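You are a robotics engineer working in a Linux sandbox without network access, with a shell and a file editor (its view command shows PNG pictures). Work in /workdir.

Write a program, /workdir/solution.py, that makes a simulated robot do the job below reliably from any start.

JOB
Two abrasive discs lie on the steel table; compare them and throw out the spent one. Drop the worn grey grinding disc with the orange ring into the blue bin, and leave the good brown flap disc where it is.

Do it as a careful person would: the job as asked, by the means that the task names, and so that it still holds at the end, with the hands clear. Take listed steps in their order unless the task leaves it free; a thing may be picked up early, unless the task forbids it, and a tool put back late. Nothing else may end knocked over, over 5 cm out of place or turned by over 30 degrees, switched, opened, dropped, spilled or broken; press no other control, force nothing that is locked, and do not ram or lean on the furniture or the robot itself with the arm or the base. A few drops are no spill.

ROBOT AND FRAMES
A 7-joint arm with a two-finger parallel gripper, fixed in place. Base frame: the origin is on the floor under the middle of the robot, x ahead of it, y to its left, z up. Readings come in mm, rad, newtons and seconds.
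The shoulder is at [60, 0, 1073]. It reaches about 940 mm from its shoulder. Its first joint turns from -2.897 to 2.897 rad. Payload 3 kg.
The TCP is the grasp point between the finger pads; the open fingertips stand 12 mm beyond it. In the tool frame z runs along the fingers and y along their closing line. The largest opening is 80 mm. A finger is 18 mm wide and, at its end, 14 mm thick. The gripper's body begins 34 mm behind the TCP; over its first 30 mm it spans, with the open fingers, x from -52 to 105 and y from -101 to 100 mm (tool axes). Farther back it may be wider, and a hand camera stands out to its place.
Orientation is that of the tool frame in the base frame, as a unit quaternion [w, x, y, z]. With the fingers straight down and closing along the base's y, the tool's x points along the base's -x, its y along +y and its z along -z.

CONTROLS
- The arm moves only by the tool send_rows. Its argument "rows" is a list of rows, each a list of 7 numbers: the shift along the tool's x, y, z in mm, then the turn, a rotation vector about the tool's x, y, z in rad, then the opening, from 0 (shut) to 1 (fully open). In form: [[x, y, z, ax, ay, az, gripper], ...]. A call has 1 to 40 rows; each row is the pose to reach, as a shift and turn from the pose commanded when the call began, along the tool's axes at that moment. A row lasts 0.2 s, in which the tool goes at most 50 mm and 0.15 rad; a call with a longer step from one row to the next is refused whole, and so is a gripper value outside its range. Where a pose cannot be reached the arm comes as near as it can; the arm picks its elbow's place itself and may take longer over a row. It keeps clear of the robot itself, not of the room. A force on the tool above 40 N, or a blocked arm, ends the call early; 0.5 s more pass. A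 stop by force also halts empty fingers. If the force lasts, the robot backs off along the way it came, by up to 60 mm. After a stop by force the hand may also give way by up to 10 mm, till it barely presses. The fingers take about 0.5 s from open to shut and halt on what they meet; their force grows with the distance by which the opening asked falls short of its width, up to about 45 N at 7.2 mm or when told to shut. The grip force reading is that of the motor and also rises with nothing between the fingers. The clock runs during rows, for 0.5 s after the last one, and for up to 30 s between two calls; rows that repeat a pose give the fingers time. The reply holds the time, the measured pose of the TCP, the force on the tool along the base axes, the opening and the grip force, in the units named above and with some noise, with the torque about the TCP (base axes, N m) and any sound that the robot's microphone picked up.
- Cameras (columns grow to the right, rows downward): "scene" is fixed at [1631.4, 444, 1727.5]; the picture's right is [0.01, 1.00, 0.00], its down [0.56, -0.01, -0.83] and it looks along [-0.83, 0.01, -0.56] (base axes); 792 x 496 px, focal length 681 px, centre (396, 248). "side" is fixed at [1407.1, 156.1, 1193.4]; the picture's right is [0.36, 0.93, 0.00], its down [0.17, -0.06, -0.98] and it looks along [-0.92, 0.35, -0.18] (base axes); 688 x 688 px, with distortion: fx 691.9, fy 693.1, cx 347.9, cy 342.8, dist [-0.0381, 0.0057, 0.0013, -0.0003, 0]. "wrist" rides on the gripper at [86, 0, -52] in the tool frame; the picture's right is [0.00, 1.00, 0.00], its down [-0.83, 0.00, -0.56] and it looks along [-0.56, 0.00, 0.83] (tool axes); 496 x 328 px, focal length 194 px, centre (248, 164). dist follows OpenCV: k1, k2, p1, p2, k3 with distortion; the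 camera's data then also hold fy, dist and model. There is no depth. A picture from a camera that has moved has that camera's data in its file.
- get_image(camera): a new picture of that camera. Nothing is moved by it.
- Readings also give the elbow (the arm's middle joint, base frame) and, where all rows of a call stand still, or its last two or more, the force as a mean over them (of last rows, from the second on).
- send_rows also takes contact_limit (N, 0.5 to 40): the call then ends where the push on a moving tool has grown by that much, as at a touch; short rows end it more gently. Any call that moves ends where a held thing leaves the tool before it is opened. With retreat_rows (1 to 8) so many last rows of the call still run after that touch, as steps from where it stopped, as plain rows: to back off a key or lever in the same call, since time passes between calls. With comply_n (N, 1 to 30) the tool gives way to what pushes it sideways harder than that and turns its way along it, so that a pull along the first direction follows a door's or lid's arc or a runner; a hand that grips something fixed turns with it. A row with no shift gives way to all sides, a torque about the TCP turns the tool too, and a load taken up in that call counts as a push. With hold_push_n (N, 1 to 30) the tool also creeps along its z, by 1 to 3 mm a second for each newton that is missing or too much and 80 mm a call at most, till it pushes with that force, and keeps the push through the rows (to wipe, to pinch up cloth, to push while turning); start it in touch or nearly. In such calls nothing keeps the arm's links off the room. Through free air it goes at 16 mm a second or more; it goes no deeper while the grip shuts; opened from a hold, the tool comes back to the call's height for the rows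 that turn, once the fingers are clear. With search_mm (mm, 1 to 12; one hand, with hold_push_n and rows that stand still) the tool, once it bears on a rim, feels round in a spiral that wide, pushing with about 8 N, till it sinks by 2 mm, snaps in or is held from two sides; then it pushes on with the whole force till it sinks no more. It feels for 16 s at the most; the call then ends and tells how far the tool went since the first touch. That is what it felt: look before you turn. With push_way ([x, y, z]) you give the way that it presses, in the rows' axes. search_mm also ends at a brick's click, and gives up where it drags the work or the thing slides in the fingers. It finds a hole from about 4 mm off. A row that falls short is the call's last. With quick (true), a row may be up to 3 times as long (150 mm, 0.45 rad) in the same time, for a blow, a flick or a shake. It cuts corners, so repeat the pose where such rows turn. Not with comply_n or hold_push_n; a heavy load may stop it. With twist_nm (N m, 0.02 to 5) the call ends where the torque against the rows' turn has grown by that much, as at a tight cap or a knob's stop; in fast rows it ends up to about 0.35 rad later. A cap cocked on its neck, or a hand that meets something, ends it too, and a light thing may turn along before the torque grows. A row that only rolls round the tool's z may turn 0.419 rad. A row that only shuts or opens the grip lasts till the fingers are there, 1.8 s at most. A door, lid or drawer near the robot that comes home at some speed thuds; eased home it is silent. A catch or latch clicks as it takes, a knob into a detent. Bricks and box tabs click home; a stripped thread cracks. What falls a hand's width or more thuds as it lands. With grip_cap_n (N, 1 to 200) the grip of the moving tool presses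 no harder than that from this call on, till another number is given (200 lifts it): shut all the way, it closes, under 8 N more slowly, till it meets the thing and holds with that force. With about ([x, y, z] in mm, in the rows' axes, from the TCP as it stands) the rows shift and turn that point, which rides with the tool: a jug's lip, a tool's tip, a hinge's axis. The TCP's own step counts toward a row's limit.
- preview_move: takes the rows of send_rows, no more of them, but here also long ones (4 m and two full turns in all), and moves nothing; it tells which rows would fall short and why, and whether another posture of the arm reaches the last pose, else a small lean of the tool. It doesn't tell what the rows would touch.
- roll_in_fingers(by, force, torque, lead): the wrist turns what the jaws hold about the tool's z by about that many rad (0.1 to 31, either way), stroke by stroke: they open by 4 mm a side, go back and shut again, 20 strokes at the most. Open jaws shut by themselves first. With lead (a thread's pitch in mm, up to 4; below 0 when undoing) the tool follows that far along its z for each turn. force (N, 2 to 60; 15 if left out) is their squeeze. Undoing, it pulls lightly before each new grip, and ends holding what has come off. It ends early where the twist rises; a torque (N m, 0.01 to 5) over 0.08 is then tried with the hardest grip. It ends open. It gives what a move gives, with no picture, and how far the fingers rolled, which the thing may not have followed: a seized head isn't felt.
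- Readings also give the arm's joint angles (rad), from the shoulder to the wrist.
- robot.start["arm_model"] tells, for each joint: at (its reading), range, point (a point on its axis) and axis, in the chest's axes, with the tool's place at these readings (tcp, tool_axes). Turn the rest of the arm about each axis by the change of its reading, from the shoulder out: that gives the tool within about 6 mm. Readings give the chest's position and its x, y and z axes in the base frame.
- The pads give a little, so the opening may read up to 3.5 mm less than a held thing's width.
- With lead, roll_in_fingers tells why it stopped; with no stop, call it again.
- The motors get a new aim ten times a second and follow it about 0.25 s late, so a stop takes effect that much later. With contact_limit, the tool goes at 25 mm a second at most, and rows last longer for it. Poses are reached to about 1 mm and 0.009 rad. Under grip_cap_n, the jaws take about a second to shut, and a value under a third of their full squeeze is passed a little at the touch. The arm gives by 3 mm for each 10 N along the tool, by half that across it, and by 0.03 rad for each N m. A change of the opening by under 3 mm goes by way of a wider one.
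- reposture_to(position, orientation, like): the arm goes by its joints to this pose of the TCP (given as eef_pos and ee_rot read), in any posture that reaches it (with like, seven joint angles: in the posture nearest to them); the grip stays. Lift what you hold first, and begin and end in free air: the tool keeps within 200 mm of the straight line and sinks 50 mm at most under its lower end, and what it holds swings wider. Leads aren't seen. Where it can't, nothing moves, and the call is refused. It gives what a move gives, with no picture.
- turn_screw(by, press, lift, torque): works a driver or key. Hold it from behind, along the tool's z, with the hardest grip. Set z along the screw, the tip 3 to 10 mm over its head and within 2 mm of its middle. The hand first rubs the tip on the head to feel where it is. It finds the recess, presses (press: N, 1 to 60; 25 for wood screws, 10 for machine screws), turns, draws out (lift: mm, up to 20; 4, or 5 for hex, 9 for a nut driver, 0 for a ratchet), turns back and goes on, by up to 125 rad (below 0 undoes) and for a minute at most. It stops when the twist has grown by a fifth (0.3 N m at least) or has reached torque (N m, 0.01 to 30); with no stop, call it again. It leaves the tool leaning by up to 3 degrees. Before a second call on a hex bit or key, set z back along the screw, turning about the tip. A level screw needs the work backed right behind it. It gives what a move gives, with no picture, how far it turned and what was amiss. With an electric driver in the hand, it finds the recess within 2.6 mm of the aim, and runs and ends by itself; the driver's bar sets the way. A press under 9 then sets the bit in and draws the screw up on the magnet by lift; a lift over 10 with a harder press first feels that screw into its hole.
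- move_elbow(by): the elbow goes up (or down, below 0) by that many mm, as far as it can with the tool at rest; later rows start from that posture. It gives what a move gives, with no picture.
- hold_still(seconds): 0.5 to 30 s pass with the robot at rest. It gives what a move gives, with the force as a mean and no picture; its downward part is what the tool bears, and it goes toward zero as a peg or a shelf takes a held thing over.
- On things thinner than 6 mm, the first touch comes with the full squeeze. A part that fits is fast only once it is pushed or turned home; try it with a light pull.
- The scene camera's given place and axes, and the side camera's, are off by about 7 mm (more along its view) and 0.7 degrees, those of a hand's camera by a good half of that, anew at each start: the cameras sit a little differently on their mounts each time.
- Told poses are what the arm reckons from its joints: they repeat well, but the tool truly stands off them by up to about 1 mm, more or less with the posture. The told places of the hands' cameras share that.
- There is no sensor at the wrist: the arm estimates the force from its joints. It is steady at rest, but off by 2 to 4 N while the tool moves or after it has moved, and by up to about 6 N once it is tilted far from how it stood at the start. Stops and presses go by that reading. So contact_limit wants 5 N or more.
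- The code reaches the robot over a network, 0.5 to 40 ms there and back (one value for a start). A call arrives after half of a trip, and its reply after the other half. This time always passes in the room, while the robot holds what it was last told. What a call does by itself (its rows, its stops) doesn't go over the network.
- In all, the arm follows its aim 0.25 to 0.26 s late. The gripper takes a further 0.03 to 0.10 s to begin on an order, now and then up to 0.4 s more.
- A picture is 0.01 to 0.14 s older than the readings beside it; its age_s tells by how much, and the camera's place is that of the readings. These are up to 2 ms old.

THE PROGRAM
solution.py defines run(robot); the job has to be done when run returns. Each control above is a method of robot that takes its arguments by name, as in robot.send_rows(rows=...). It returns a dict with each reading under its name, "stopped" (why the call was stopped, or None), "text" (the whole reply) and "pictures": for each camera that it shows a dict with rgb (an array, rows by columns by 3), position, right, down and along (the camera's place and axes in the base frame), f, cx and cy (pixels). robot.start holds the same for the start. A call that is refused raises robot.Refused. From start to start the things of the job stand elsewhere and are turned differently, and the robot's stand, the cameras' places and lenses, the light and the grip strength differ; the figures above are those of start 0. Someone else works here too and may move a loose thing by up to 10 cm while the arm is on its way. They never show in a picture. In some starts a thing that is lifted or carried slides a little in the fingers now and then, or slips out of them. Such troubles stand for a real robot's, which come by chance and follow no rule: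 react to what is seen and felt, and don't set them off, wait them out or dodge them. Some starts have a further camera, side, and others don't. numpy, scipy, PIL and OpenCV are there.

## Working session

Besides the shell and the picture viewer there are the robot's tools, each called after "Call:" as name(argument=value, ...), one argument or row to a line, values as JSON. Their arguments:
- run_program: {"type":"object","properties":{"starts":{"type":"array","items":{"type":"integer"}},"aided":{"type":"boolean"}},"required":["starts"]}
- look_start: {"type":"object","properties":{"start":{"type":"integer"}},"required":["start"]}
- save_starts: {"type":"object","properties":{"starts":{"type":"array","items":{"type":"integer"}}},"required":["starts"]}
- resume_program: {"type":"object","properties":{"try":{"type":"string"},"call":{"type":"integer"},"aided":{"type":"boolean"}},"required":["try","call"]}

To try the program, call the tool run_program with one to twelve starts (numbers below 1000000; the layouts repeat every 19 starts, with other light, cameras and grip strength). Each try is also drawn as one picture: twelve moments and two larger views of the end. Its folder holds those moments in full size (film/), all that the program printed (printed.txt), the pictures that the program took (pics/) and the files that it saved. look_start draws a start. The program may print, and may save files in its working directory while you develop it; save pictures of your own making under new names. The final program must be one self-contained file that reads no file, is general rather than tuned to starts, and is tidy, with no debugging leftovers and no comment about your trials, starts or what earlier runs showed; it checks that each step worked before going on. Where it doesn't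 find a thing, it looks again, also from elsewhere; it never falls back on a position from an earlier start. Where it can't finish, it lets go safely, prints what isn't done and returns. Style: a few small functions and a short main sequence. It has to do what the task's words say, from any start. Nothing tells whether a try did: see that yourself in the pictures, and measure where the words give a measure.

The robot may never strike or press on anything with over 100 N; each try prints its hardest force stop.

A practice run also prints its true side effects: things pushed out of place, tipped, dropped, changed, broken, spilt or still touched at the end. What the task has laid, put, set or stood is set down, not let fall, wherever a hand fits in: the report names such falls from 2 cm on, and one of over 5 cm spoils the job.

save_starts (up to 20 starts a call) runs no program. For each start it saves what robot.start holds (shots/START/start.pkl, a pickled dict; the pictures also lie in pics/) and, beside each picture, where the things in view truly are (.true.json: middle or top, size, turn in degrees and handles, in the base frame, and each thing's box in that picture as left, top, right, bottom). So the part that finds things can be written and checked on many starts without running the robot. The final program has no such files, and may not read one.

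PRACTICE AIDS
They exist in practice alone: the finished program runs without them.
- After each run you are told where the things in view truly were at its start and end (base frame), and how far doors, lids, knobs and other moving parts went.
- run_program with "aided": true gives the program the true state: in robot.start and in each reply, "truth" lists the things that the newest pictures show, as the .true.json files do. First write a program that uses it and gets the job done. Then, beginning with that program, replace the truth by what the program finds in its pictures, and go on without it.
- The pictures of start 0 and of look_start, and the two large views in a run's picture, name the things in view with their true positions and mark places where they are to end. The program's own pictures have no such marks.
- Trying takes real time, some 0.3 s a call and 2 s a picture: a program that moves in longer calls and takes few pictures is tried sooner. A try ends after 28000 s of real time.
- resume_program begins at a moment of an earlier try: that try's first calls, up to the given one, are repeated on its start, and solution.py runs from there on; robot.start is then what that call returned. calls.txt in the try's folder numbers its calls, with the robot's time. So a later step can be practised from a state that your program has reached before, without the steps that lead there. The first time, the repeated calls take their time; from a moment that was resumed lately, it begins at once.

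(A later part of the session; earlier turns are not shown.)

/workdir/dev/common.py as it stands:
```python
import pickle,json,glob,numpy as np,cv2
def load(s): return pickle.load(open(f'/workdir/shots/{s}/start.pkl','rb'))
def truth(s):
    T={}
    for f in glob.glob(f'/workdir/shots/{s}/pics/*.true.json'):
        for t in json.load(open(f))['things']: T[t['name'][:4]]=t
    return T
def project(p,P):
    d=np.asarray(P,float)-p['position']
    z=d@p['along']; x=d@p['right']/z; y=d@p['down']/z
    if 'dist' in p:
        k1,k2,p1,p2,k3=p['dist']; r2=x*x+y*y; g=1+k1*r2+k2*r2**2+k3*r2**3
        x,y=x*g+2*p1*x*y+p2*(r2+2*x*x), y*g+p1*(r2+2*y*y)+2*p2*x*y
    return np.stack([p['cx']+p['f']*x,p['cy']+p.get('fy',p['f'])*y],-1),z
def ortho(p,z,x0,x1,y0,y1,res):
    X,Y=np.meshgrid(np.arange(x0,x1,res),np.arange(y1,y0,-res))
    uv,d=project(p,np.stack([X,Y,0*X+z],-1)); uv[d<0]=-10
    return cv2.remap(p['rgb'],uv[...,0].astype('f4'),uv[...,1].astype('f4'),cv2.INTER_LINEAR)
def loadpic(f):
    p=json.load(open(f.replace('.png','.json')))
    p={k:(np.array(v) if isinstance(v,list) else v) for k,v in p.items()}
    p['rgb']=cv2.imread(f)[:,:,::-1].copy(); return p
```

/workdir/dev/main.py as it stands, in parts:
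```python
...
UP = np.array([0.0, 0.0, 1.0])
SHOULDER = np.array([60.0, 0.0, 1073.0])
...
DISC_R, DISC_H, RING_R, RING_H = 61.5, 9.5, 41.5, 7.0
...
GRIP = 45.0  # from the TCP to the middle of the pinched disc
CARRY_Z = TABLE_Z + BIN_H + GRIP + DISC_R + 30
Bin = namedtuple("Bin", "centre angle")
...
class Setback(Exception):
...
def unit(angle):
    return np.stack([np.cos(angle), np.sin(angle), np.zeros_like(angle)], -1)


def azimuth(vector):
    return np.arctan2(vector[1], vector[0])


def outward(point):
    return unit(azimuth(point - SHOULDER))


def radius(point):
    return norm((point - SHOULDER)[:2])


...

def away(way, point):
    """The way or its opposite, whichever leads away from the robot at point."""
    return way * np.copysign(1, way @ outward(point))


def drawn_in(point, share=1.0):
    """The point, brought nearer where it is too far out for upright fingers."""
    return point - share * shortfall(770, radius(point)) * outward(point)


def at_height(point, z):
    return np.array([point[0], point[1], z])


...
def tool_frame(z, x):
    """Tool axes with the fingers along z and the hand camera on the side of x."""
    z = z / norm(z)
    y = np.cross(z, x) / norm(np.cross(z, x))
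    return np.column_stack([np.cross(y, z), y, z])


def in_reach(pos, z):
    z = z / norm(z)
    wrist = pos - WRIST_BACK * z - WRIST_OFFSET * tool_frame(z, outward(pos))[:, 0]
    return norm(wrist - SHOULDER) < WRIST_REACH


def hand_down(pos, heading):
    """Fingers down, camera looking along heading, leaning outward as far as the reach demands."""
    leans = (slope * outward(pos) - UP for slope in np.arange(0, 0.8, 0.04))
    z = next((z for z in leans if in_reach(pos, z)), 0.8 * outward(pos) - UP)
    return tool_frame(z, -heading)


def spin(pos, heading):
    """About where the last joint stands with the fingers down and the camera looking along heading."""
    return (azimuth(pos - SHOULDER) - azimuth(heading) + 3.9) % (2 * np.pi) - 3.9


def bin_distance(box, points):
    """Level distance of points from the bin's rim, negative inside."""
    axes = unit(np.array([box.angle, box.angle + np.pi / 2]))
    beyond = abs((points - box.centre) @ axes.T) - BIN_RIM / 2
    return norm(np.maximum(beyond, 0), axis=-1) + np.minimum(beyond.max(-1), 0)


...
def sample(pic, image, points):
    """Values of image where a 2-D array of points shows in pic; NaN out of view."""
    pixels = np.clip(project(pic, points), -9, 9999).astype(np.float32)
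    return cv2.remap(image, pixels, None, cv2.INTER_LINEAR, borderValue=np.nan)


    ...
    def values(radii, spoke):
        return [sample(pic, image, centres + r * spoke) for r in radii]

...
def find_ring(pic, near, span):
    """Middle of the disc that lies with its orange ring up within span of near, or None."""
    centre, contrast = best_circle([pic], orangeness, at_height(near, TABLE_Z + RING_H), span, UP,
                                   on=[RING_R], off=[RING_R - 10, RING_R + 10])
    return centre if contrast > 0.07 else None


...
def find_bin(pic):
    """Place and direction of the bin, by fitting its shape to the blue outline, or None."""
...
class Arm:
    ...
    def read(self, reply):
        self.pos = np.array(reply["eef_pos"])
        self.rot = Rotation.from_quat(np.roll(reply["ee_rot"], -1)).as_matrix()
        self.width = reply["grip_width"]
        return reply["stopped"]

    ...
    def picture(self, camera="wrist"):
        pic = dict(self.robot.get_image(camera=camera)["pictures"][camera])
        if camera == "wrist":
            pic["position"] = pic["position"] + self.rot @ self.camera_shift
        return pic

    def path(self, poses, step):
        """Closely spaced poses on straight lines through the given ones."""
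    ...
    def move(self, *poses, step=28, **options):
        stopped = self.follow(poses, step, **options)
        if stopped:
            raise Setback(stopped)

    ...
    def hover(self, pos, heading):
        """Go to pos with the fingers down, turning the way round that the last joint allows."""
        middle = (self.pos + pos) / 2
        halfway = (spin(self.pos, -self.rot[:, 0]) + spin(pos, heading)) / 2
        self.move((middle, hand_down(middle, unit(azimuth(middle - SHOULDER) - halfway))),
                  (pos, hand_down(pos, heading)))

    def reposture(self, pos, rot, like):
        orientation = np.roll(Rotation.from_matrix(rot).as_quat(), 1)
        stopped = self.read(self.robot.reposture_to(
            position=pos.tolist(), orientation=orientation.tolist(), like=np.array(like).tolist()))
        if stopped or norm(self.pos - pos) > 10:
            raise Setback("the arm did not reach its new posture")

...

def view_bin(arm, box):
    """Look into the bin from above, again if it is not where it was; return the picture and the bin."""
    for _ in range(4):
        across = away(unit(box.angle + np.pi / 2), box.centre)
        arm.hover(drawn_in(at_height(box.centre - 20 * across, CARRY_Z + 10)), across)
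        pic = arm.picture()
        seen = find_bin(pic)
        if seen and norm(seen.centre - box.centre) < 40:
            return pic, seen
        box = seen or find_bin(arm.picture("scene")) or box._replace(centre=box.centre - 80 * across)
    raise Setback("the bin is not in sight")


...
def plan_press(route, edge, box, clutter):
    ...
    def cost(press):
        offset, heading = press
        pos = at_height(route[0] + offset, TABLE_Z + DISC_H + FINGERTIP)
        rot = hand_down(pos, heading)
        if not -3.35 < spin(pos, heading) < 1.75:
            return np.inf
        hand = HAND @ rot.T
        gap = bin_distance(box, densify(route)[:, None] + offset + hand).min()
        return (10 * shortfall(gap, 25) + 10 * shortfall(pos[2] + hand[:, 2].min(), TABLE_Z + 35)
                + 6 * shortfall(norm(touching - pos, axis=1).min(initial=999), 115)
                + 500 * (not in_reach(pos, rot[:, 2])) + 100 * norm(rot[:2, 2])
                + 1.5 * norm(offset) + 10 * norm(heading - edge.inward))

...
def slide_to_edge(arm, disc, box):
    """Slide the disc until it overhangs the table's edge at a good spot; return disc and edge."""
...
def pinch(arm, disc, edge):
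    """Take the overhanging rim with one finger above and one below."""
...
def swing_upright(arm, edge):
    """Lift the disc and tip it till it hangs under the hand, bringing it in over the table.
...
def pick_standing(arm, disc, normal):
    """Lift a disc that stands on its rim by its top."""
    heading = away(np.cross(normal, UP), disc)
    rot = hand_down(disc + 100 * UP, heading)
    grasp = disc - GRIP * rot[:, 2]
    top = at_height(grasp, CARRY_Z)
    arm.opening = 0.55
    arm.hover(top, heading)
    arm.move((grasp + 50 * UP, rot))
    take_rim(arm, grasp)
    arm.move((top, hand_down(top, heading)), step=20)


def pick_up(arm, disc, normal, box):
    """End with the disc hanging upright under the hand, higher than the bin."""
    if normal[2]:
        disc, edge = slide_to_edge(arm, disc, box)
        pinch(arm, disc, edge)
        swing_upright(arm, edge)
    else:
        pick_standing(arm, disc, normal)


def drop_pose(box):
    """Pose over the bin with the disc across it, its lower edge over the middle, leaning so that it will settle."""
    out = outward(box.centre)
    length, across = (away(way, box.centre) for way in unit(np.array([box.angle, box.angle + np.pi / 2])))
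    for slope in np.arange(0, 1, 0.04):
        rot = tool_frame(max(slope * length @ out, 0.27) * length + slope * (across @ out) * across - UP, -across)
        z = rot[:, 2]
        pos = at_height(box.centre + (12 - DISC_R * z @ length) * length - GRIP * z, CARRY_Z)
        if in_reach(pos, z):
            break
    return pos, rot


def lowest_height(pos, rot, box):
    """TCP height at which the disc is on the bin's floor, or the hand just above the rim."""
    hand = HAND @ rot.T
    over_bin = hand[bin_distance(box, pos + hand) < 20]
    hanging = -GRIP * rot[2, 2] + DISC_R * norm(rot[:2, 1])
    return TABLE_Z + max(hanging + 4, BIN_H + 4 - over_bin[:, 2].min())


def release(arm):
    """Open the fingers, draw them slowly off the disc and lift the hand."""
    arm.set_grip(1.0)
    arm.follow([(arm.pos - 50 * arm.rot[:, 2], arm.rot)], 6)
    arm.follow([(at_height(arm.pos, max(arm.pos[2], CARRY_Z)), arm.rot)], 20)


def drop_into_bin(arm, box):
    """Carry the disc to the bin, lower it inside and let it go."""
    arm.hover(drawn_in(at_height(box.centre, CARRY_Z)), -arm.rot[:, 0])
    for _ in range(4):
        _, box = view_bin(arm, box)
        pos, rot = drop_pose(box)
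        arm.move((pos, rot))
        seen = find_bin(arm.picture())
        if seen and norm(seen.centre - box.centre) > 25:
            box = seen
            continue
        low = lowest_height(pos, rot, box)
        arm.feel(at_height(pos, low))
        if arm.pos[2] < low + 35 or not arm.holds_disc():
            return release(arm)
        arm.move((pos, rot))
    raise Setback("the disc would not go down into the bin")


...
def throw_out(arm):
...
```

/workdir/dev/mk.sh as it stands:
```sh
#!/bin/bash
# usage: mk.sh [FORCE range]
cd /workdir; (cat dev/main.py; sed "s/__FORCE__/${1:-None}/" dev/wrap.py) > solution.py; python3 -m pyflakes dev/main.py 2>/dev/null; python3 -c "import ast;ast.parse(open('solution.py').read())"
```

```bash
cd /workdir; cp dev/main.py dev/main_v4.py; python3 - <<'E'
s=open('dev/main.py').read()
def rep(a,b):
    global s
    assert s.count(a)==1,a
    s=s.replace(a,b)
rep('''def away(way, point):
    """The way or its opposite, whichever leads away from the robot at point."""
    return way * np.copysign(1, way @ outward(point))
''','''def toward(way, direction):
    """The way or its opposite, whichever goes more with the direction."""
    return way * np.copysign(1, way @ direction)
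''')
rep('''def bin_distance(box''','''def can_face(pos, heading):
    return -3.35 < spin(pos, heading) < 1.75


def bin_distance(box''')
rep("        if not -3.35 < spin(pos, heading) < 1.75:\n","        if not can_face(pos, heading):\n")
rep('''def view_bin(arm, box):
    """Look into the bin from above, again if it is not where it was; return the picture and the bin."""
    for _ in range(4):
        across = away(unit(box.angle + np.pi / 2), box.centre)
''','''def view_bin(arm, box):
    """Look into the bin from above, again if it is not where it was; return the picture and the bin."""
    for _ in range(4):
        across = toward(unit(box.angle + np.pi / 2), -arm.rot[:, 0])
        across = across if can_face(box.centre, across) else -across
''')
rep("heading = away(np.cross(normal, UP), disc)","heading = toward(np.cross(normal, UP), outward(disc))")
old=s[s.index("def pick_up("):s.index("def lowest_height")]
rep(old,'''def pick_up(arm, disc, normal, box):
    """End with the disc hanging upright under the hand; return the side of its ring along the tool's y, or 0."""
    if not normal[2]:
        pick_standing(arm, disc, normal)
        return 0
    disc, edge = slide_to_edge(arm, disc, box)
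    face = -UP if find_ring(arm.picture(), disc, 30) is None else UP
    pinch(arm, disc, edge)
    ring_side = face @ arm.rot[:, 1]
    swing_upright(arm, edge)
    return ring_side


def drop_pose(box, ring_side):
    """Pose over the bin with the disc across it and its lower edge over the middle.

    The disc leans so that it will settle, if possible ring up: its raised hub would knock the offcuts about.
    """
    def leaning(length, heading):
        for slope in np.arange(0, 1, 0.04):
            rot = tool_frame(max(slope * length @ out, 0.27) * length + slope * (heading @ out) * heading - UP, -heading)
            z = rot[:, 2]
            pos = at_height(box.centre + (12 - DISC_R * z @ length) * length - GRIP * z, CARRY_Z)
            if in_reach(pos, z):
                break
        return pos, rot

    def cost(pose):
        pos, rot = pose
        return (9 * (not in_reach(pos, rot[:, 2])) + 3 * norm(rot[:2, 2]) + (ring_side * rot[2, 1] < 0)
                + 0.05 * norm(rot - hand_down(pos, out)))

    out = outward(box.centre)
    ways = unit(box.angle + np.arange(4) * np.pi / 2)
    return min((leaning(length, heading) for length in ways[::2] for heading in ways[1::2]
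                if can_face(box.centre, heading)), key=cost)


''')
old=s[s.index("def drop_into_bin("):s.index("        seen = find_bin(arm.picture())\n        if seen and norm(seen.centre - box.centre) > 25")]
rep(old,'''def drop_into_bin(arm, box, ring_side):
    """Carry the disc to the bin, lower it inside and let it go."""
    arm.hover(drawn_in(at_height(box.centre, CARRY_Z)), -drop_pose(box, ring_side)[1][:, 0])
    for _ in range(4):
        _, box = view_bin(arm, box)
        pos, rot = drop_pose(box, ring_side)
        arm.hover(arm.pos, -rot[:, 0])
        arm.move((pos, rot))
''')
rep('''            pick_up(arm, disc, normal, box)
            drop_into_bin(arm, box)
''','''            ring_side = pick_up(arm, disc, normal, box)
            drop_into_bin(arm, box, ring_side)
''')
open('dev/main.py','w').write(s)
E
grep -n "away(" dev/main.py; python3 - <<'E'
import sys; sys.path.insert(0,'/workdir/dev')
from common import truth
from main import *
import main_v4
for s in range(19):
    b=[t for t in truth(s).values() if 'bin' in t['name']][0]
    box=Bin(np.array([*b['centre'][:2],800.]),np.radians(b['yaw']+90))
    o=[]
    for r in (-1,1,0):
        p,R=drop_pose(box,r)
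        o.append('up%2d lean %2.0f spin %4.0f low %.0f'%(np.sign(r*R[2,1]),np.degrees(np.arccos(-R[2,2])),np.degrees(spin(p,-R[:,0])),lowest_height(p,R,box)))
    p,R=main_v4.drop_pose(box)
    print(s,round(radius(box.centre)),' | '.join(o),'| old lean %2.0f low %.0f'%(np.degrees(np.arccos(-R[2,2])),lowest_height(p,R,box)))
E
```

```text
0 801 up 1 lean 15 spin  -48 low 923 | up 1 lean 35 spin  -41 low 951 | up 0 lean 15 spin  -48 low 923 | old lean 15 low 923
1 700 up 1 lean 15 spin  -73 low 923 | up 1 lean 18 spin  -71 low 934 | up 0 lean 15 spin  -73 low 923 | old lean 15 low 923
2 799 up 1 lean 16 spin  -19 low 929 | up 1 lean 22 spin  -16 low 942 | up 0 lean 16 spin  -19 low 929 | old lean 16 low 929
3 671 up 1 lean 15 spin    9 low 923 | up 1 lean 15 spin    6 low 923 | up 0 lean 15 spin    9 low 923 | old lean 15 low 923
4 739 up 1 lean 15 spin   -0 low 923 | up 1 lean 15 spin   -3 low 923 | up 0 lean 15 spin   -0 low 923 | old lean 15 low 923
5 740 up 1 lean 15 spin  -82 low 923 | up 1 lean 15 spin   98 low 923 | up 0 lean 15 spin  -82 low 923 | old lean 15 low 923
6 700 up 1 lean 16 spin   62 low 930 | up 1 lean 15 spin   62 low 923 | up 0 lean 15 spin   62 low 923 | old lean 15 low 923
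7 696 up 1 lean 15 spin  -57 low 923 | up 1 lean 15 spin  -58 low 924 | up 0 lean 15 spin  -57 low 923 | old lean 15 low 923
8 702 up 1 lean 15 spin -108 low 923 | up 1 lean 15 spin   72 low 923 | up 0 lean 15 spin   72 low 923 | old lean 15 low 923
9 701 up 1 lean 15 spin  -67 low 923 | up 1 lean 17 spin  -66 low 930 | up 0 lean 15 spin  -67 low 923 | old lean 15 low 923
10 767 up 1 lean 15 spin  -16 low 923 | up 1 lean 17 spin  -17 low 932 | up 0 lean 15 spin  -16 low 923 | old lean 15 low 923
11 819 up 1 lean 15 spin  -52 low 924 | up-1 lean 15 spin  -52 low 924 | up 0 lean 15 spin  -52 low 924 | old lean 15 low 924
12 638 up 1 lean 15 spin  -32 low 923 | up 1 lean 15 spin  -35 low 923 | up 0 lean 15 spin  -35 low 923 | old lean 15 low 923
13 748 up 1 lean 15 spin  -12 low 923 | up 1 lean 15 spin  -13 low 926 | up 0 lean 15 spin  -12 low 923 | old lean 15 low 923
14 715 up 1 lean 15 spin -104 low 923 | up 1 lean 15 spin   76 low 923 | up 0 lean 15 spin   76 low 923 | old lean 15 low 923
15 817 up 1 lean 15 spin -101 low 923 | up 1 lean 15 spin   79 low 923 | up 0 lean 15 spin   79 low 923 | old lean 15 low 923
16 794 up 1 lean 15 spin -102 low 923 | up 1 lean 15 spin   78 low 923 | up 0 lean 15 spin   78 low 923 | old lean 15 low 923
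17 723 up 1 lean 15 spin  -37 low 923 | up 1 lean 15 spin  -39 low 928 | up 0 lean 15 spin  -37 low 923 | old lean 15 low 923
18 741 up 1 lean 15 spin  -12 low 923 | up 1 lean 15 spin  -14 low 923 | up 0 lean 15 spin  -12 low 923 | old lean 15 low 923
```

```bash
cd /workdir; python3 - <<'E'
s=open('dev/main.py').read()
def rep(a,b):
    global s
    assert s.count(a)==1,a
    s=s.replace(a,b)
rep('''        return (9 * (not in_reach(pos, rot[:, 2])) + 3 * norm(rot[:2, 2]) + (ring_side * rot[2, 1] < 0)
                + 0.05 * norm(rot - hand_down(pos, out)))
''','''        ring_down = ring_side * rot[2, 1] < 0
        return 9 * (not in_reach(pos, rot[:, 2])) + 6 * norm(rot[:2, 2]) + ring_down + 0.1 * norm(rot - arm.rot)
''')
rep("def drop_pose(box, ring_side):","def drop_pose(arm, box, ring_side):")
rep("-drop_pose(box, ring_side)[1][:, 0])","-drop_pose(arm, box, ring_side)[1][:, 0])")
rep('''        pos, rot = drop_pose(box, ring_side)
        arm.hover(arm.pos, -rot[:, 0])
''','''        pos, rot = drop_pose(arm, box, ring_side)
        arm.hover(pos, -rot[:, 0])
''')
open('dev/main.py','w').write(s)
E
dev/mk.sh; cat > dev/rel2.py <<'E'
import sys,glob,re,ast,numpy as np
np.set_printoptions(precision=0,suppress=True,linewidth=200)
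INIT=[(-10,60,12),(20,0,-25),(-15,-55,20)]
for d in sorted(sum([glob.glob('/workdir/runs/'+p) for p in sys.argv[1:]],[])):
    L=open(d+'/log.txt').read().split('\n')
    G=[(k,ast.literal_eval(l[l.index('['):])) for k,l in enumerate(L) if ' get_image ' in l]
    lo=[k for k,l in enumerate(L) if 'lowest_height' in l]
    rel=[k for k,l in enumerate(L) if 'set_grip<release<drop' in l]
    post=G[-1][1]
    B=[t for t in post if t[0]=='offc'][0];a=np.radians(B[2]);R=np.array([[np.cos(a),np.sin(a)],[-np.sin(a),np.cos(a)]])
    f=lambda c:R@(np.array(c)-B[1])[:2]
    o=[]
    for t in post:
        if t[0]=='plyw':
            c=f(t[1]);k=min(INIT,key=lambda k:np.hypot(*(c-k[:2])))
            o.append(f"{'AMB'[INIT.index(k)]}{c-k[:2]}{(t[2]-B[2]-k[2]+90)%180-90:.0f}/{t[3]}")
    e=[t for t in post if t[0]=='worn'];pre='fell'
    if rel:
        i=rel[-1];p=ast.literal_eval(re.search(r' p (\[.*?\])',L[i]).group(1));w=float(re.search(r' w ([\d.]+)',L[i-1]).group(1)) if ' w ' in L[i-1] else 0
        held=[t for t in [g for k,g in G if k<i][-1] if t[0]=='worn']
        B0=[t for t in [g for k,g in G if k<i][-1] if t[0]=='offc'][0]
        pre='z %.0f w %.0f held %s bin %.0f'%(p[2],w,f(held[0][1]) if held else None,np.hypot(*(np.array(B0[1])-B[1])[:2]))
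    print(d.split('/')[-1].ljust(14),pre,'end',e and f(e[0][1]),e and (int(e[0][1][2]),e[0][3]),' '.join(sorted(o)))
E
```

```text
(no output)
```

Call:
run_program(
  starts=[19,20,21,22,23,24,25,26,27,30,33,34],
  aided=true,
)

```text
start 19: the program ran to its end; ended at 104 s after 58 calls; force stops 0; side effects: none; picture: runs/018_start19/film.png
truly, at the start (base frame, mm): worn grinding disc middle [354.0, 733.0, 805.0], turned 15.0 degrees; offcut bin middle [788.0, 335.0, 862.0], turned -107.0 degrees; four-and-a-half-inch coarse flap disc middle [716.0, 680.0, 803.0], turned -91.0 degrees
truly, at the end (base frame, mm): worn grinding disc middle [749.0, 339.0, 827.0], turned 121.0 degrees; offcut bin middle [788.0, 335.0, 862.0], turned -107.0 degrees; four-and-a-half-inch coarse flap disc middle [716.0, 680.0, 803.0], turned -91.0 degrees; plywood offcut middle [783.0, 315.0, 813.0], turned -133.0 degrees; plywood offcut middle [747.0, 372.0, 813.0], turned -81.0 degrees; plywood offcut middle [848.0, 327.0, 813.0], turned -95.0 degrees; drill spindle middle [912.0, 560.0, 862.0], turned to -0.0 degrees (shut 0.0, open 360.0); drill head speed dial middle [1135.0, 316.0, 936.0], turned to -45.0 degrees (shut -45.0, open 45.0); drill tool head middle [1075.0, 382.0, 890.0], turned -133.0 degrees; drill head rocker switch middle [1170.0, 348.0, 930.0], turned to -12.0 degrees (shut -12.0, open 12.0)
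truly, parts that move: drill spindle turns from 0 (shut) to 360 (open) degrees: -0 at the start, -0 to -0 on the way, -0 at the end; drill head speed dial turns from -45 (shut) to 45 (open) degrees: -45 at the start, -45 to -45 on the way, -45 at the end; drill head rocker switch turns from -12 (shut) to 12 (open) degrees: -12 at the start, -12 to -12 on the way, -12 at the end; pack one catch turns from 0 (shut) to 9 (open) degrees: -0 at the start, -0 to -0 on the way, -0 at the end
Looking again: the disc slipped out of the fingers.
The worn disc is in the bin.

start 20: the program ran to its end; ended at 122 s after 67 calls; force stops 0; side effects: none; picture: runs/018_start20/film.png
truly, at the start (base frame, mm): worn grinding disc middle [352.0, 774.0, 805.0], turned 137.0 degrees; offcut bin middle [678.0, 329.0, 862.0], turned 101.0 degrees; four-and-a-half-inch coarse flap disc middle [534.0, 746.0, 803.0], turned -51.0 degrees; plywood offcut middle [621.0, 308.0, 813.0], turned 113.0 degrees
truly, at the end (base frame, mm): worn grinding disc middle [637.0, 318.0, 827.0], turned -76.0 degrees; offcut bin middle [678.0, 329.0, 862.0], turned 101.0 degrees; four-and-a-half-inch coarse flap disc middle [534.0, 746.0, 803.0], turned -51.0 degrees; plywood offcut middle [686.0, 351.0, 813.0], turned 77.0 degrees; plywood offcut middle [735.0, 325.0, 813.0], turned 121.0 degrees; plywood offcut middle [621.0, 308.0, 813.0], turned 113.0 degrees; drill spindle middle [841.0, 560.0, 862.0], turned to -0.0 degrees (shut 0.0, open 360.0); drill head speed dial middle [1065.0, 316.0, 936.0], turned to -45.0 degrees (shut -45.0, open 45.0); drill tool head middle [1005.0, 383.0, 890.0], turned -133.0 degrees; drill head rocker switch middle [1099.0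, 348.0, 930.0], turned to -12.0 degrees (shut -12.0, open 12.0)
truly, parts that move: drill spindle turns from 0 (shut) to 360 (open) degrees: -0 at the start, -0 to -0 on the way, -0 at the end; drill head speed dial turns from -45 (shut) to 45 (open) degrees: -45 at the start, -45 to -45 on the way, -45 at the end; drill head rocker switch turns from -12 (shut) to 12 (open) degrees: -12 at the start, -12 to -12 on the way, -12 at the end
Looking again: the disc slipped out of the fingers.
The worn disc is in the bin.

start 21: the program ran to its end; ended at 69 s after 39 calls; force stops 0; side effects: none; picture: runs/018_start21/film.png
truly, at the start (base frame, mm): worn grinding disc middle [295.0, 646.0, 805.0], turned 143.0 degrees; offcut bin middle [708.0, 468.0, 862.0], turned 55.0 degrees; four-and-a-half-inch coarse flap disc middle [573.0, 661.0, 803.0], turned 51.0 degrees
truly, at the end (base frame, mm): worn grinding disc middle [674.0, 487.0, 827.0], turned 71.0 degrees; offcut bin middle [708.0, 468.0, 862.0], turned 55.0 degrees; four-and-a-half-inch coarse flap disc middle [573.0, 661.0, 803.0], turned 51.0 degrees; plywood offcut middle [733.0, 477.0, 813.0], turned 35.0 degrees; plywood offcut middle [746.0, 424.0, 813.0], turned 73.0 degrees; drill spindle middle [911.0, 490.0, 862.0], turned to -0.0 degrees (shut 0.0, open 360.0)
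truly, parts that move: drill spindle turns from 0 (shut) to 360 (open) degrees: -0 at the start, -0 to -0 on the way, -0 at the end
The worn disc is in the bin.

start 22: the program ran to its end; ended at 74 s after 39 calls; force stops 0; side effects: none; picture: runs/018_start22/film.png
truly, at the start (base frame, mm): worn grinding disc middle [274.0, 782.0, 805.0], turned 162.0 degrees; offcut bin middle [618.0, 373.0, 862.0], turned -154.0 degrees; four-and-a-half-inch coarse flap disc middle [581.0, 721.0, 803.0], turned 65.0 degrees
truly, at the end (base frame, mm): worn grinding disc middle [641.0, 335.0, 827.0], turned -126.0 degrees; offcut bin middle [618.0, 373.0, 862.0], turned -154.0 degrees; four-and-a-half-inch coarse flap disc middle [581.0, 721.0, 803.0], turned 65.0 degrees; plywood offcut middle [591.0, 373.0, 813.0], turned -178.0 degrees; plywood offcut middle [607.0, 429.0, 813.0], turned -134.0 degrees; drill spindle middle [841.0, 560.0, 862.0], turned to -0.0 degrees (shut 0.0, open 360.0); drill tool head middle [1005.0, 382.0, 890.0], turned -133.0 degrees
truly, parts that move: drill spindle turns from 0 (shut) to 360 (open) degrees: -0 at the start, -0 to -0 on the way, -0 at the end; drill head speed dial turns from -45 (shut) to 45 (open) degrees: -45 at the start, -45 to -45 on the way, -45 at the end
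The worn disc is in the bin.

start 23: the program ran to its end; ended at 107 s after 50 calls; force stops 0; side effects: none; picture: runs/018_start23/film.png
truly, at the start (base frame, mm): worn grinding disc middle [370.0, 825.0, 805.0], turned 134.0 degrees; offcut bin middle [491.0, 600.0, 862.0], turned -124.0 degrees; four-and-a-half-inch coarse flap disc middle [643.0, 700.0, 803.0], turned -135.0 degrees
truly, at the end (base frame, mm): worn grinding disc middle [463.0, 616.0, 827.0], turned 75.0 degrees; offcut bin middle [491.0, 600.0, 862.0], turned -125.0 degrees; four-and-a-half-inch coarse flap disc middle [643.0, 700.0, 803.0], turned -135.0 degrees; plywood offcut middle [478.0, 581.0, 813.0], turned -151.0 degrees; plywood offcut middle [546.0, 574.0, 813.0], turned -112.0 degrees; plywood offcut middle [442.0, 640.0, 813.0], turned -101.0 degrees; sanding block middle [587.0, 870.0, 815.0], turned -65.0 degrees
The worn disc is in the bin.

start 24: the program ran to its end; ended at 71 s after 39 calls; force stops 0; side effects: none; picture: runs/018_start24/film.png
truly, at the start (base frame, mm): worn grinding disc middle [438.0, 580.0, 805.0], turned 73.0 degrees; offcut bin middle [670.0, 419.0, 862.0], turned 117.0 degrees; four-and-a-half-inch coarse flap disc middle [634.0, 667.0, 803.0], turned 147.0 degrees; plywood offcut middle [621.0, 383.0, 813.0], turned 129.0 degrees; plywood offcut middle [661.0, 437.0, 813.0], turned 92.0 degrees
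truly, at the end (base frame, mm): worn grinding disc middle [635.0, 405.0, 827.0], turned 54.0 degrees; offcut bin middle [670.0, 419.0, 862.0], turned 117.0 degrees; four-and-a-half-inch coarse flap disc middle [634.0, 667.0, 803.0], turned 147.0 degrees; plywood offcut middle [672.0, 444.0, 813.0], turned 93.0 degrees; plywood offcut middle [726.0, 430.0, 813.0], turned 137.0 degrees; plywood offcut middle [621.0, 383.0, 813.0], turned 129.0 degrees; drill spindle middle [876.0, 525.0, 862.0], turned to -0.0 degrees (shut 0.0, open 360.0); drill tool head middle [1040.0, 347.0, 890.0], turned -133.0 degrees
truly, parts that move: drill spindle turns from 0 (shut) to 360 (open) degrees: -0 at the start, -0 to -0 on the way, -0 at the end
The worn disc is in the bin.

start 25: the program ran to its end; ended at 76 s after 41 calls; force stops 0; side effects: none; picture: runs/018_start25/film.png
truly, at the start (base frame, mm): worn grinding disc middle [421.0, 652.0, 805.0], turned -51.0 degrees; offcut bin middle [622.0, 418.0, 862.0], turned 154.0 degrees; four-and-a-half-inch coarse flap disc middle [608.0, 665.0, 803.0], turned -135.0 degrees
truly, at the end (base frame, mm): worn grinding disc middle [599.0, 374.0, 827.0], turned -31.0 degrees; offcut bin middle [622.0, 418.0, 862.0], turned 154.0 degrees; four-and-a-half-inch coarse flap disc middle [608.0, 665.0, 803.0], turned -135.0 degrees; plywood offcut middle [601.0, 428.0, 813.0], turned 131.0 degrees; plywood offcut middle [604.0, 353.0, 813.0], turned 170.0 degrees; plywood offcut middle [659.0, 461.0, 813.0], turned 174.0 degrees; drill spindle middle [912.0, 489.0, 862.0], turned to -0.0 degrees (shut 0.0, open 360.0)
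truly, parts that move: drill spindle turns from 0 (shut) to 360 (open) degrees: -0 at the start, -0 to -0 on the way, -0 at the end
The worn disc is in the bin.

start 26: the program ran to its end; ended at 76 s after 41 calls; force stops 0; side effects: none; picture: runs/018_start26/film.png
truly, at the start (base frame, mm): worn grinding disc middle [338.0, 669.0, 805.0], turned 47.0 degrees; offcut bin middle [607.0, 430.0, 862.0], turned -84.0 degrees; four-and-a-half-inch coarse flap disc middle [545.0, 709.0, 803.0], turned 163.0 degrees
truly, at the end (base frame, mm): worn grinding disc middle [569.0, 424.0, 827.0], turned 2.0 degrees; offcut bin middle [607.0, 430.0, 862.0], turned -84.0 degrees; four-and-a-half-inch coarse flap disc middle [545.0, 709.0, 803.0], turned 163.0 degrees; plywood offcut middle [553.0, 436.0, 813.0], turned -71.0 degrees; plywood offcut middle [665.0, 446.0, 813.0], turned -72.0 degrees; drill spindle middle [806.0, 525.0, 862.0], turned to -0.0 degrees (shut 0.0, open 360.0); drill tool head middle [969.0, 347.0, 890.0], turned -133.0 degrees
truly, parts that move: drill spindle turns from 0 (shut) to 360 (open) degrees: -0 at the start, -0 to -0 on the way, -0 at the end
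The worn disc is in the bin.

start 27: the program ran to its end; ended at 147 s after 76 calls; force stops 0; side effects: none; picture: runs/018_start27/film.png
truly, at the start (base frame, mm): worn grinding disc middle [223.0, 762.0, 805.0], turned 25.0 degrees; offcut bin middle [577.0, 475.0, 862.0], turned -30.0 degrees; four-and-a-half-inch coarse flap disc middle [479.0, 692.0, 803.0], turned 26.0 degrees
truly, at the end (base frame, mm): worn grinding disc middle [575.0, 462.0, 827.0], turned 151.0 degrees; offcut bin middle [577.0, 475.0, 862.0], turned -30.0 degrees; four-and-a-half-inch coarse flap disc middle [479.0, 692.0, 803.0], turned 26.0 degrees; plywood offcut middle [601.0, 466.0, 813.0], turned -48.0 degrees; plywood offcut middle [598.0, 532.0, 813.0], turned -18.0 degrees; drill spindle middle [806.0, 525.0, 862.0], turned to -0.0 degrees (shut 0.0, open 360.0)
truly, parts that move: drill spindle turns from 0 (shut) to 360 (open) degrees: -0 at the start, -0 to -0 on the way, -0 at the end
Looking again: the disc slipped out of the fingers.
Looking again: the disc slipped out of the fingers.
The worn disc is in the bin.

start 30: the program ran to its end; ended at 106 s after 59 calls; force stops 0; side effects: none; picture: runs/018_start30/film.png
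truly, at the start (base frame, mm): worn grinding disc middle [476.0, 582.0, 805.0], turned -20.0 degrees; offcut bin middle [736.0, 463.0, 862.0], turned 87.0 degrees; four-and-a-half-inch coarse flap disc middle [676.0, 733.0, 803.0], turned -118.0 degrees
truly, at the end (base frame, mm): worn grinding disc middle [696.0, 461.0, 827.0], turned -64.0 degrees; offcut bin middle [736.0, 463.0, 862.0], turned 87.0 degrees; four-and-a-half-inch coarse flap disc middle [676.0, 733.0, 803.0], turned -118.0 degrees; plywood offcut middle [739.0, 484.0, 813.0], turned 63.0 degrees; plywood offcut middle [790.0, 445.0, 813.0], turned 107.0 degrees; drill spindle middle [947.0, 525.0, 862.0], turned to -0.0 degrees (shut 0.0, open 360.0)
truly, parts that move: drill spindle turns from 0 (shut) to 360 (open) degrees: -0 at the start, -0 to -0 on the way, -0 at the end
Looking again: the disc slipped out of the fingers.
The worn disc is in the bin.

start 33: the program ran to its end; ended at 73 s after 39 calls; force stops 0; side effects: none; picture: runs/018_start33/film.png
truly, at the start (base frame, mm): worn grinding disc middle [322.0, 717.0, 805.0], turned -18.0 degrees; offcut bin middle [581.0, 489.0, 862.0], turned 147.0 degrees; four-and-a-half-inch coarse flap disc middle [578.0, 734.0, 803.0], turned 51.0 degrees
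truly, at the end (base frame, mm): worn grinding disc middle [565.0, 450.0, 827.0], turned 0.0 degrees; offcut bin middle [581.0, 489.0, 862.0], turned 147.0 degrees; four-and-a-half-inch coarse flap disc middle [578.0, 734.0, 803.0], turned 51.0 degrees; plywood offcut middle [567.0, 504.0, 813.0], turned 122.0 degrees; plywood offcut middle [624.0, 527.0, 813.0], turned 167.0 degrees; drill spindle middle [876.0, 525.0, 862.0], turned to -0.0 degrees (shut 0.0, open 360.0)
truly, parts that move: drill spindle turns from 0 (shut) to 360 (open) degrees: -0 at the start, -0 to -0 on the way, -0 at the end
The worn disc is in the bin.

start 34: the program ran to its end; ended at 71 s after 39 calls; force stops 0; side effects: none; picture: runs/018_start34/film.png
truly, at the start (base frame, mm): worn grinding disc middle [436.0, 586.0, 805.0], turned 117.0 degrees; offcut bin middle [682.0, 529.0, 862.0], turned 141.0 degrees; four-and-a-half-inch coarse flap disc middle [584.0, 718.0, 803.0], turned -177.0 degrees
truly, at the end (base frame, mm): worn grinding disc middle [659.0, 492.0, 827.0], turned 116.0 degrees; offcut bin middle [682.0, 529.0, 862.0], turned 141.0 degrees; four-and-a-half-inch coarse flap disc middle [584.0, 718.0, 803.0], turned -177.0 degrees; plywood offcut middle [650.0, 472.0, 813.0], turned 153.0 degrees; plywood offcut middle [669.0, 547.0, 813.0], turned 116.0 degrees; plywood offcut middle [728.0, 563.0, 813.0], turned 161.0 degrees; drill spindle middle [876.0, 525.0, 862.0], turned to -0.0 degrees (shut 0.0, open 360.0)
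truly, parts that move: drill spindle turns from 0 (shut) to 360 (open) degrees: -0 at the start, -0 to -0 on the way, -0 at the end
The worn disc is in the bin.
```

```bash
cd /workdir; python3 dev/rel2.py '018_*'
```

```text
018_start19    z 926 w 9 held [ 5. -3.] bin 0 end [  8. -38.] (827, 0) A[ 0. -0.]0/0 B[-8.  5.]6/0 M[1. 1.]-1/0
018_start20    z 927 w 9 held [-1.  4.] bin 0 end [-3. 42.] (827, 0) A[ 0. -0.]0/0 B[ 0. -0.]0/0 M[  0. -12.]1/0
018_start21    z 928 w 9 held [-1.  3.] bin 0 end [-4. 39.] (827, 0) B[ 1. -1.]-2/0 M[  2. -15.]5/0
018_start22    z 927 w 9 held [-1.  4.] bin 0 end [-4. 44.] (827, 0) A[3. 3.]0/0 B[ 0. -0.]0/0 M[  4. -12.]1/0
018_start23    z 926 w 10 held [-2. -5.] bin 0 end [  3. -32.] (827, 0) A[-0. -0.]1/0 B[10. -8.]4/0 M[3. 0.]-1/0
018_start24    z 925 w 9 held [-1.  5.] bin 0 end [ 3. 38.] (827, 0) A[0. 0.]0/0 B[-1.  0.]0/0 M[  1. -13.]1/0
018_start25    z 926 w 10 held [1. 6.] bin 0 end [ 1. 50.] (827, 0) A[-2.  6.]4/0 B[1. 0.]0/0 M[3. 0.]2/0
018_start26    z 927 w 9 held [-0. -4.] bin 0 end [  2. -38.] (827, 0) A[ 0. -1.]0/0 B[3. 2.]-7/0 M[ 19. -34.]-54/0
018_start27    z 927 w 9 held [ 3. -3.] bin 0 end [  5. -12.] (827, 0) A[-0. -0.]0/0 B[23. -3.]13/0 M[5. 4.]7/0
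018_start30    z 927 w 10 held [-0.  3.] bin 0 end [-4. 40.] (827, 0) A[1. 3.]1/0 B[-0.  0.]0/0 M[ 1. -2.]1/0
018_start33    z 930 w 9 held [0. 4.] bin 0 end [-8. 41.] (827, 0) B[-0. -0.]0/0 M[-0. -5.]0/0
018_start34    z 928 w 9 held [-2.  5.] bin 0 end [-5. 43.] (827, 0) A[-1.  4.]0/0 B[ 1. -0.]0/0 M[ 1. -6.]0/0
```

```bash
cd /workdir; python3 - <<'E'
import json,glob,sys; sys.path.insert(0,'dev')
from common import *
from main import *
seen=set()
for f in glob.glob('shots/*/pics/*.true.json'):
    for t in json.load(open(f))['things']:
        if t['name'][:4]=='plyw' and tuple(t['size']) not in seen: seen.add(tuple(t['size'])); print(t)
ims=[]
for s in (26,20,25):
    d=f'runs/018_start{s}'
    pics=sorted(glob.glob(d+'/pics/*_wrist.png'))
    b=[t for t in truth(s%19).values() if 'bin' in t['name']][0]
    a=np.radians(b['yaw']); ex,ey=unit(np.array([a,a+np.pi/2]))
    row=[]
    for p in pics[-3:]:
        pic=loadpic(p)
        X,Y=np.meshgrid(np.arange(-130,130,.5),np.arange(-90,90,.5))
        P=np.array([*b['centre'][:2],824.])+X[...,None]*ey+Y[...,None]*ex
        im=sample(pic,pic['rgb'][:,:,::-1].astype('f4'),P); im=np.nan_to_num(im).astype('u1')
        cv2.line(im,(260,0),(260,360),(0,255,0),1); cv2.line(im,(0,180),(520,180),(0,255,0),1)
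        row.append(im)
    ims.append(np.hstack(row))
cv2.imwrite('dev/o.png',np.vstack(ims))
E
```

```text
{'name': 'plywood offcut', 'centre': [537.0, 435.0, 813.0], 'size': [50.0, 21.0, 18.0], 'yaw': -10.0, 'tilt': 0, 'foot_top_z': [804.0, 822.0], 'box': [273, 163, 285, 175]}
{'name': 'plywood offcut', 'centre': [621.0, 383.0, 813.0], 'size': [62.0, 16.0, 18.0], 'yaw': 129.0, 'tilt': 0, 'foot_top_z': [804.0, 822.0]}
{'name': 'plywood offcut', 'centre': [661.0, 437.0, 813.0], 'size': [34.0, 50.0, 18.0], 'yaw': 92.0, 'tilt': 0, 'foot_top_z': [804.0, 822.0], 'box': [352, 141, 378, 164]}
```

View /workdir/dev/o.png

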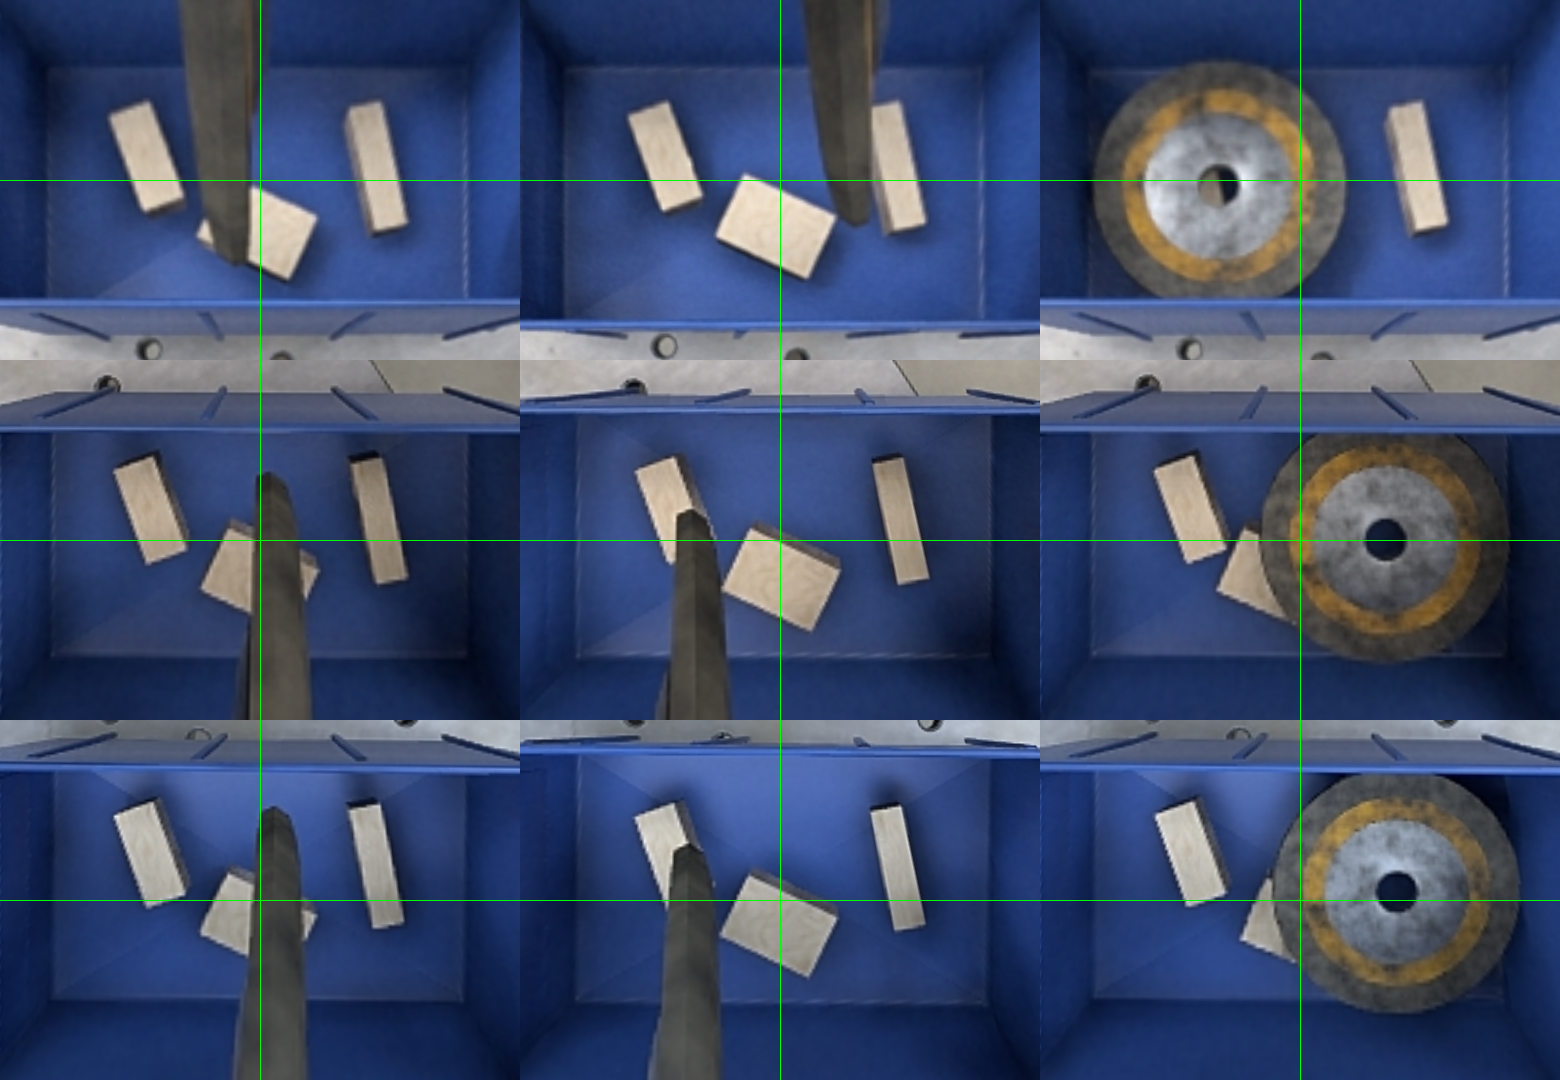

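```bash
cd /workdir; cp dev/main.py dev/main_v5.py; sed -n '/^def pick_up/,$p' dev/main.py; awk 'length>120' dev/main.py; python3 -m pyflakes dev/main.py; grep -n -i "start\b\|debug\|trial\|open(\|truth" dev/main.py
```

```text
def pick_up(arm, disc, normal, box):
    """End with the disc hanging upright under the hand; return the side of its ring along the tool's y, or 0."""
    if not normal[2]:
        pick_standing(arm, disc, normal)
        return 0
    disc, edge = slide_to_edge(arm, disc, box)
    face = -UP if find_ring(arm.picture(), disc, 30) is None else UP
    pinch(arm, disc, edge)
    ring_side = face @ arm.rot[:, 1]
    swing_upright(arm, edge)
    return ring_side


def drop_pose(arm, box, ring_side):
    """Pose over the bin with the disc across it and its lower edge over the middle.

    The disc leans so that it will settle, if possible ring up: its raised hub would knock the offcuts about.
    """
    def leaning(length, heading):
        for slope in np.arange(0, 1, 0.04):
            rot = tool_frame(max(slope * length @ out, 0.27) * length + slope * (heading @ out) * heading - UP, -heading)
            z = rot[:, 2]
            pos = at_height(box.centre + (12 - DISC_R * z @ length) * length - GRIP * z, CARRY_Z)
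            if in_reach(pos, z):
                break
        return pos, rot

    def cost(pose):
        pos, rot = pose
        ring_down = ring_side * rot[2, 1] < 0
        return 9 * (not in_reach(pos, rot[:, 2])) + 6 * norm(rot[:2, 2]) + ring_down + 0.1 * norm(rot - arm.rot)

    out = outward(box.centre)
    ways = unit(box.angle + np.arange(4) * np.pi / 2)
    return min((leaning(length, heading) for length in ways[::2] for heading in ways[1::2]
                if can_face(box.centre, heading)), key=cost)


def lowest_height(pos, rot, box):
    """TCP height at which the disc is on the bin's floor, or the hand just above the rim."""
    hand = HAND @ rot.T
    over_bin = hand[bin_distance(box, pos + hand) < 20]
    hanging = -GRIP * rot[2, 2] + DISC_R * norm(rot[:2, 1])
    return TABLE_Z + max(hanging + 4, BIN_H + 4 - over_bin[:, 2].min())


def release(arm):
    """Open the fingers, draw them slowly off the disc and lift the hand."""
    arm.set_grip(1.0)
    arm.follow([(arm.pos - 50 * arm.rot[:, 2], arm.rot)], 6)
    arm.follow([(at_height(arm.pos, max(arm.pos[2], CARRY_Z)), arm.rot)], 20)


def drop_into_bin(arm, box, ring_side):
    """Carry the disc to the bin, lower it inside and let it go."""
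    arm.hover(drawn_in(at_height(box.centre, CARRY_Z)), -drop_pose(arm, box, ring_side)[1][:, 0])
    for _ in range(4):
        _, box = view_bin(arm, box)
        pos, rot = drop_pose(arm, box, ring_side)
        arm.hover(pos, -rot[:, 0])
        arm.move((pos, rot))
        seen = find_bin(arm.picture())
        if seen and norm(seen.centre - box.centre) > 25:
            box = seen
            continue
        low = lowest_height(pos, rot, box)
        arm.feel(at_height(pos, low))
        if arm.pos[2] < low + 35 or not arm.holds_disc():
            return release(arm)
        arm.move((pos, rot))
    raise Setback("the disc would not go down into the bin")


def withdraw(arm):
    """Put a held disc back where it was taken, let go and bring the arm into its ordinary posture."""
    if arm.holds_disc():
        arm.follow(arm.trail[::-1], 30)
    release(arm)
    overview(arm, azimuth(arm.pos - SHOULDER))


def throw_out(arm):
    disc, box = survey(arm)
    normal = UP
    for _ in range(10):
        try:
            ring_side = pick_up(arm, disc, normal, box)
            drop_into_bin(arm, box, ring_side)
            last = arm.pos
        except (Setback, arm.robot.Refused) as setback:
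            print(f"Looking again: {setback}.")
            last = arm.pos
            withdraw(arm)
        pic, box = view_bin(arm, box)
        if disc_in_bin(pic, box):
            return
        disc, normal = find_again(arm, last)
    raise Setback("the worn disc kept getting away")


def run(robot):
    try:
        throw_out(Arm(robot))
        print("The worn disc is in the bin.")
    except (Setback, robot.Refused) as setback:
        print(f"Not done, the worn disc was not seen in the bin: {setback}.")
    arm.reposture(ready, level, [azimuth(grasp - SHOULDER) + 0.4 * side, 0.6, -0.2 * side, 2.2, -2.4 * side, 1.3, 1.4 * side])
            rot = tool_frame(max(slope * length @ out, 0.27) * length + slope * (heading @ out) * heading - UP, -heading)
316:        self.read(robot.start)
406:    fixed = (arm.picture(camera) for camera in arm.robot.start["pictures"] if camera != "wrist")
593:        return start + inward * edge.inward + up * UP, tool_frame(way - np.tan(tip) * UP, side * np.cross(way, UP))
595:    start, side = arm.pos, pinch_side(arm.pos, edge)
596:    end = at_height(start + 124 * edge.inward, CARRY_Z)
python3.13: No module named pyflakes
```

```bash
cd /workdir; python3 - <<'E'
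import ast,re
s=open('dev/main.py').read()
def rep(a,b):
    global s
    assert s.count(a)==1,a
    s=s.replace(a,b)
rep('''    arm.reposture(ready, level, [azimuth(grasp - SHOULDER) + 0.4 * side, 0.6, -0.2 * side, 2.2, -2.4 * side, 1.3, 1.4 * side])
''','''    posture = [azimuth(grasp - SHOULDER) + 0.4 * side, 0.6, -0.2 * side, 2.2, -2.4 * side, 1.3, 1.4 * side]
    arm.reposture(ready, level, posture)
''')
rep('''            rot = tool_frame(max(slope * length @ out, 0.27) * length + slope * (heading @ out) * heading - UP, -heading)
''','''            lean = max(slope * length @ out, 0.27) * length + slope * (heading @ out) * heading
            rot = tool_frame(lean - UP, -heading)
''')
rep('''def throw_out(arm):
''','''def throw_out(arm):
    """Pick the disc up and drop it in, again after each setback, until it is seen in the bin."""
''')
open('dev/main.py','w').write(s)
t=ast.parse(s)
names=[n.name for n in ast.walk(t) if isinstance(n,(ast.FunctionDef,ast.ClassDef))]+[x.id for n in t.body if isinstance(n,ast.Assign) for x in ast.walk(n.targets[0]) if isinstance(x,ast.Name)]+[a.asname or a.name for n in t.body if isinstance(n,(ast.Import,ast.ImportFrom)) for a in n.names]
print('unused:',[n for n in names if len(re.findall(r'\b'+n+r'\b',s))<2]); print(len(s.split('\n')),'lines')
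E
cp dev/main.py solution.py
```

```text
unused: ['run', '__init__']
724 lines
```

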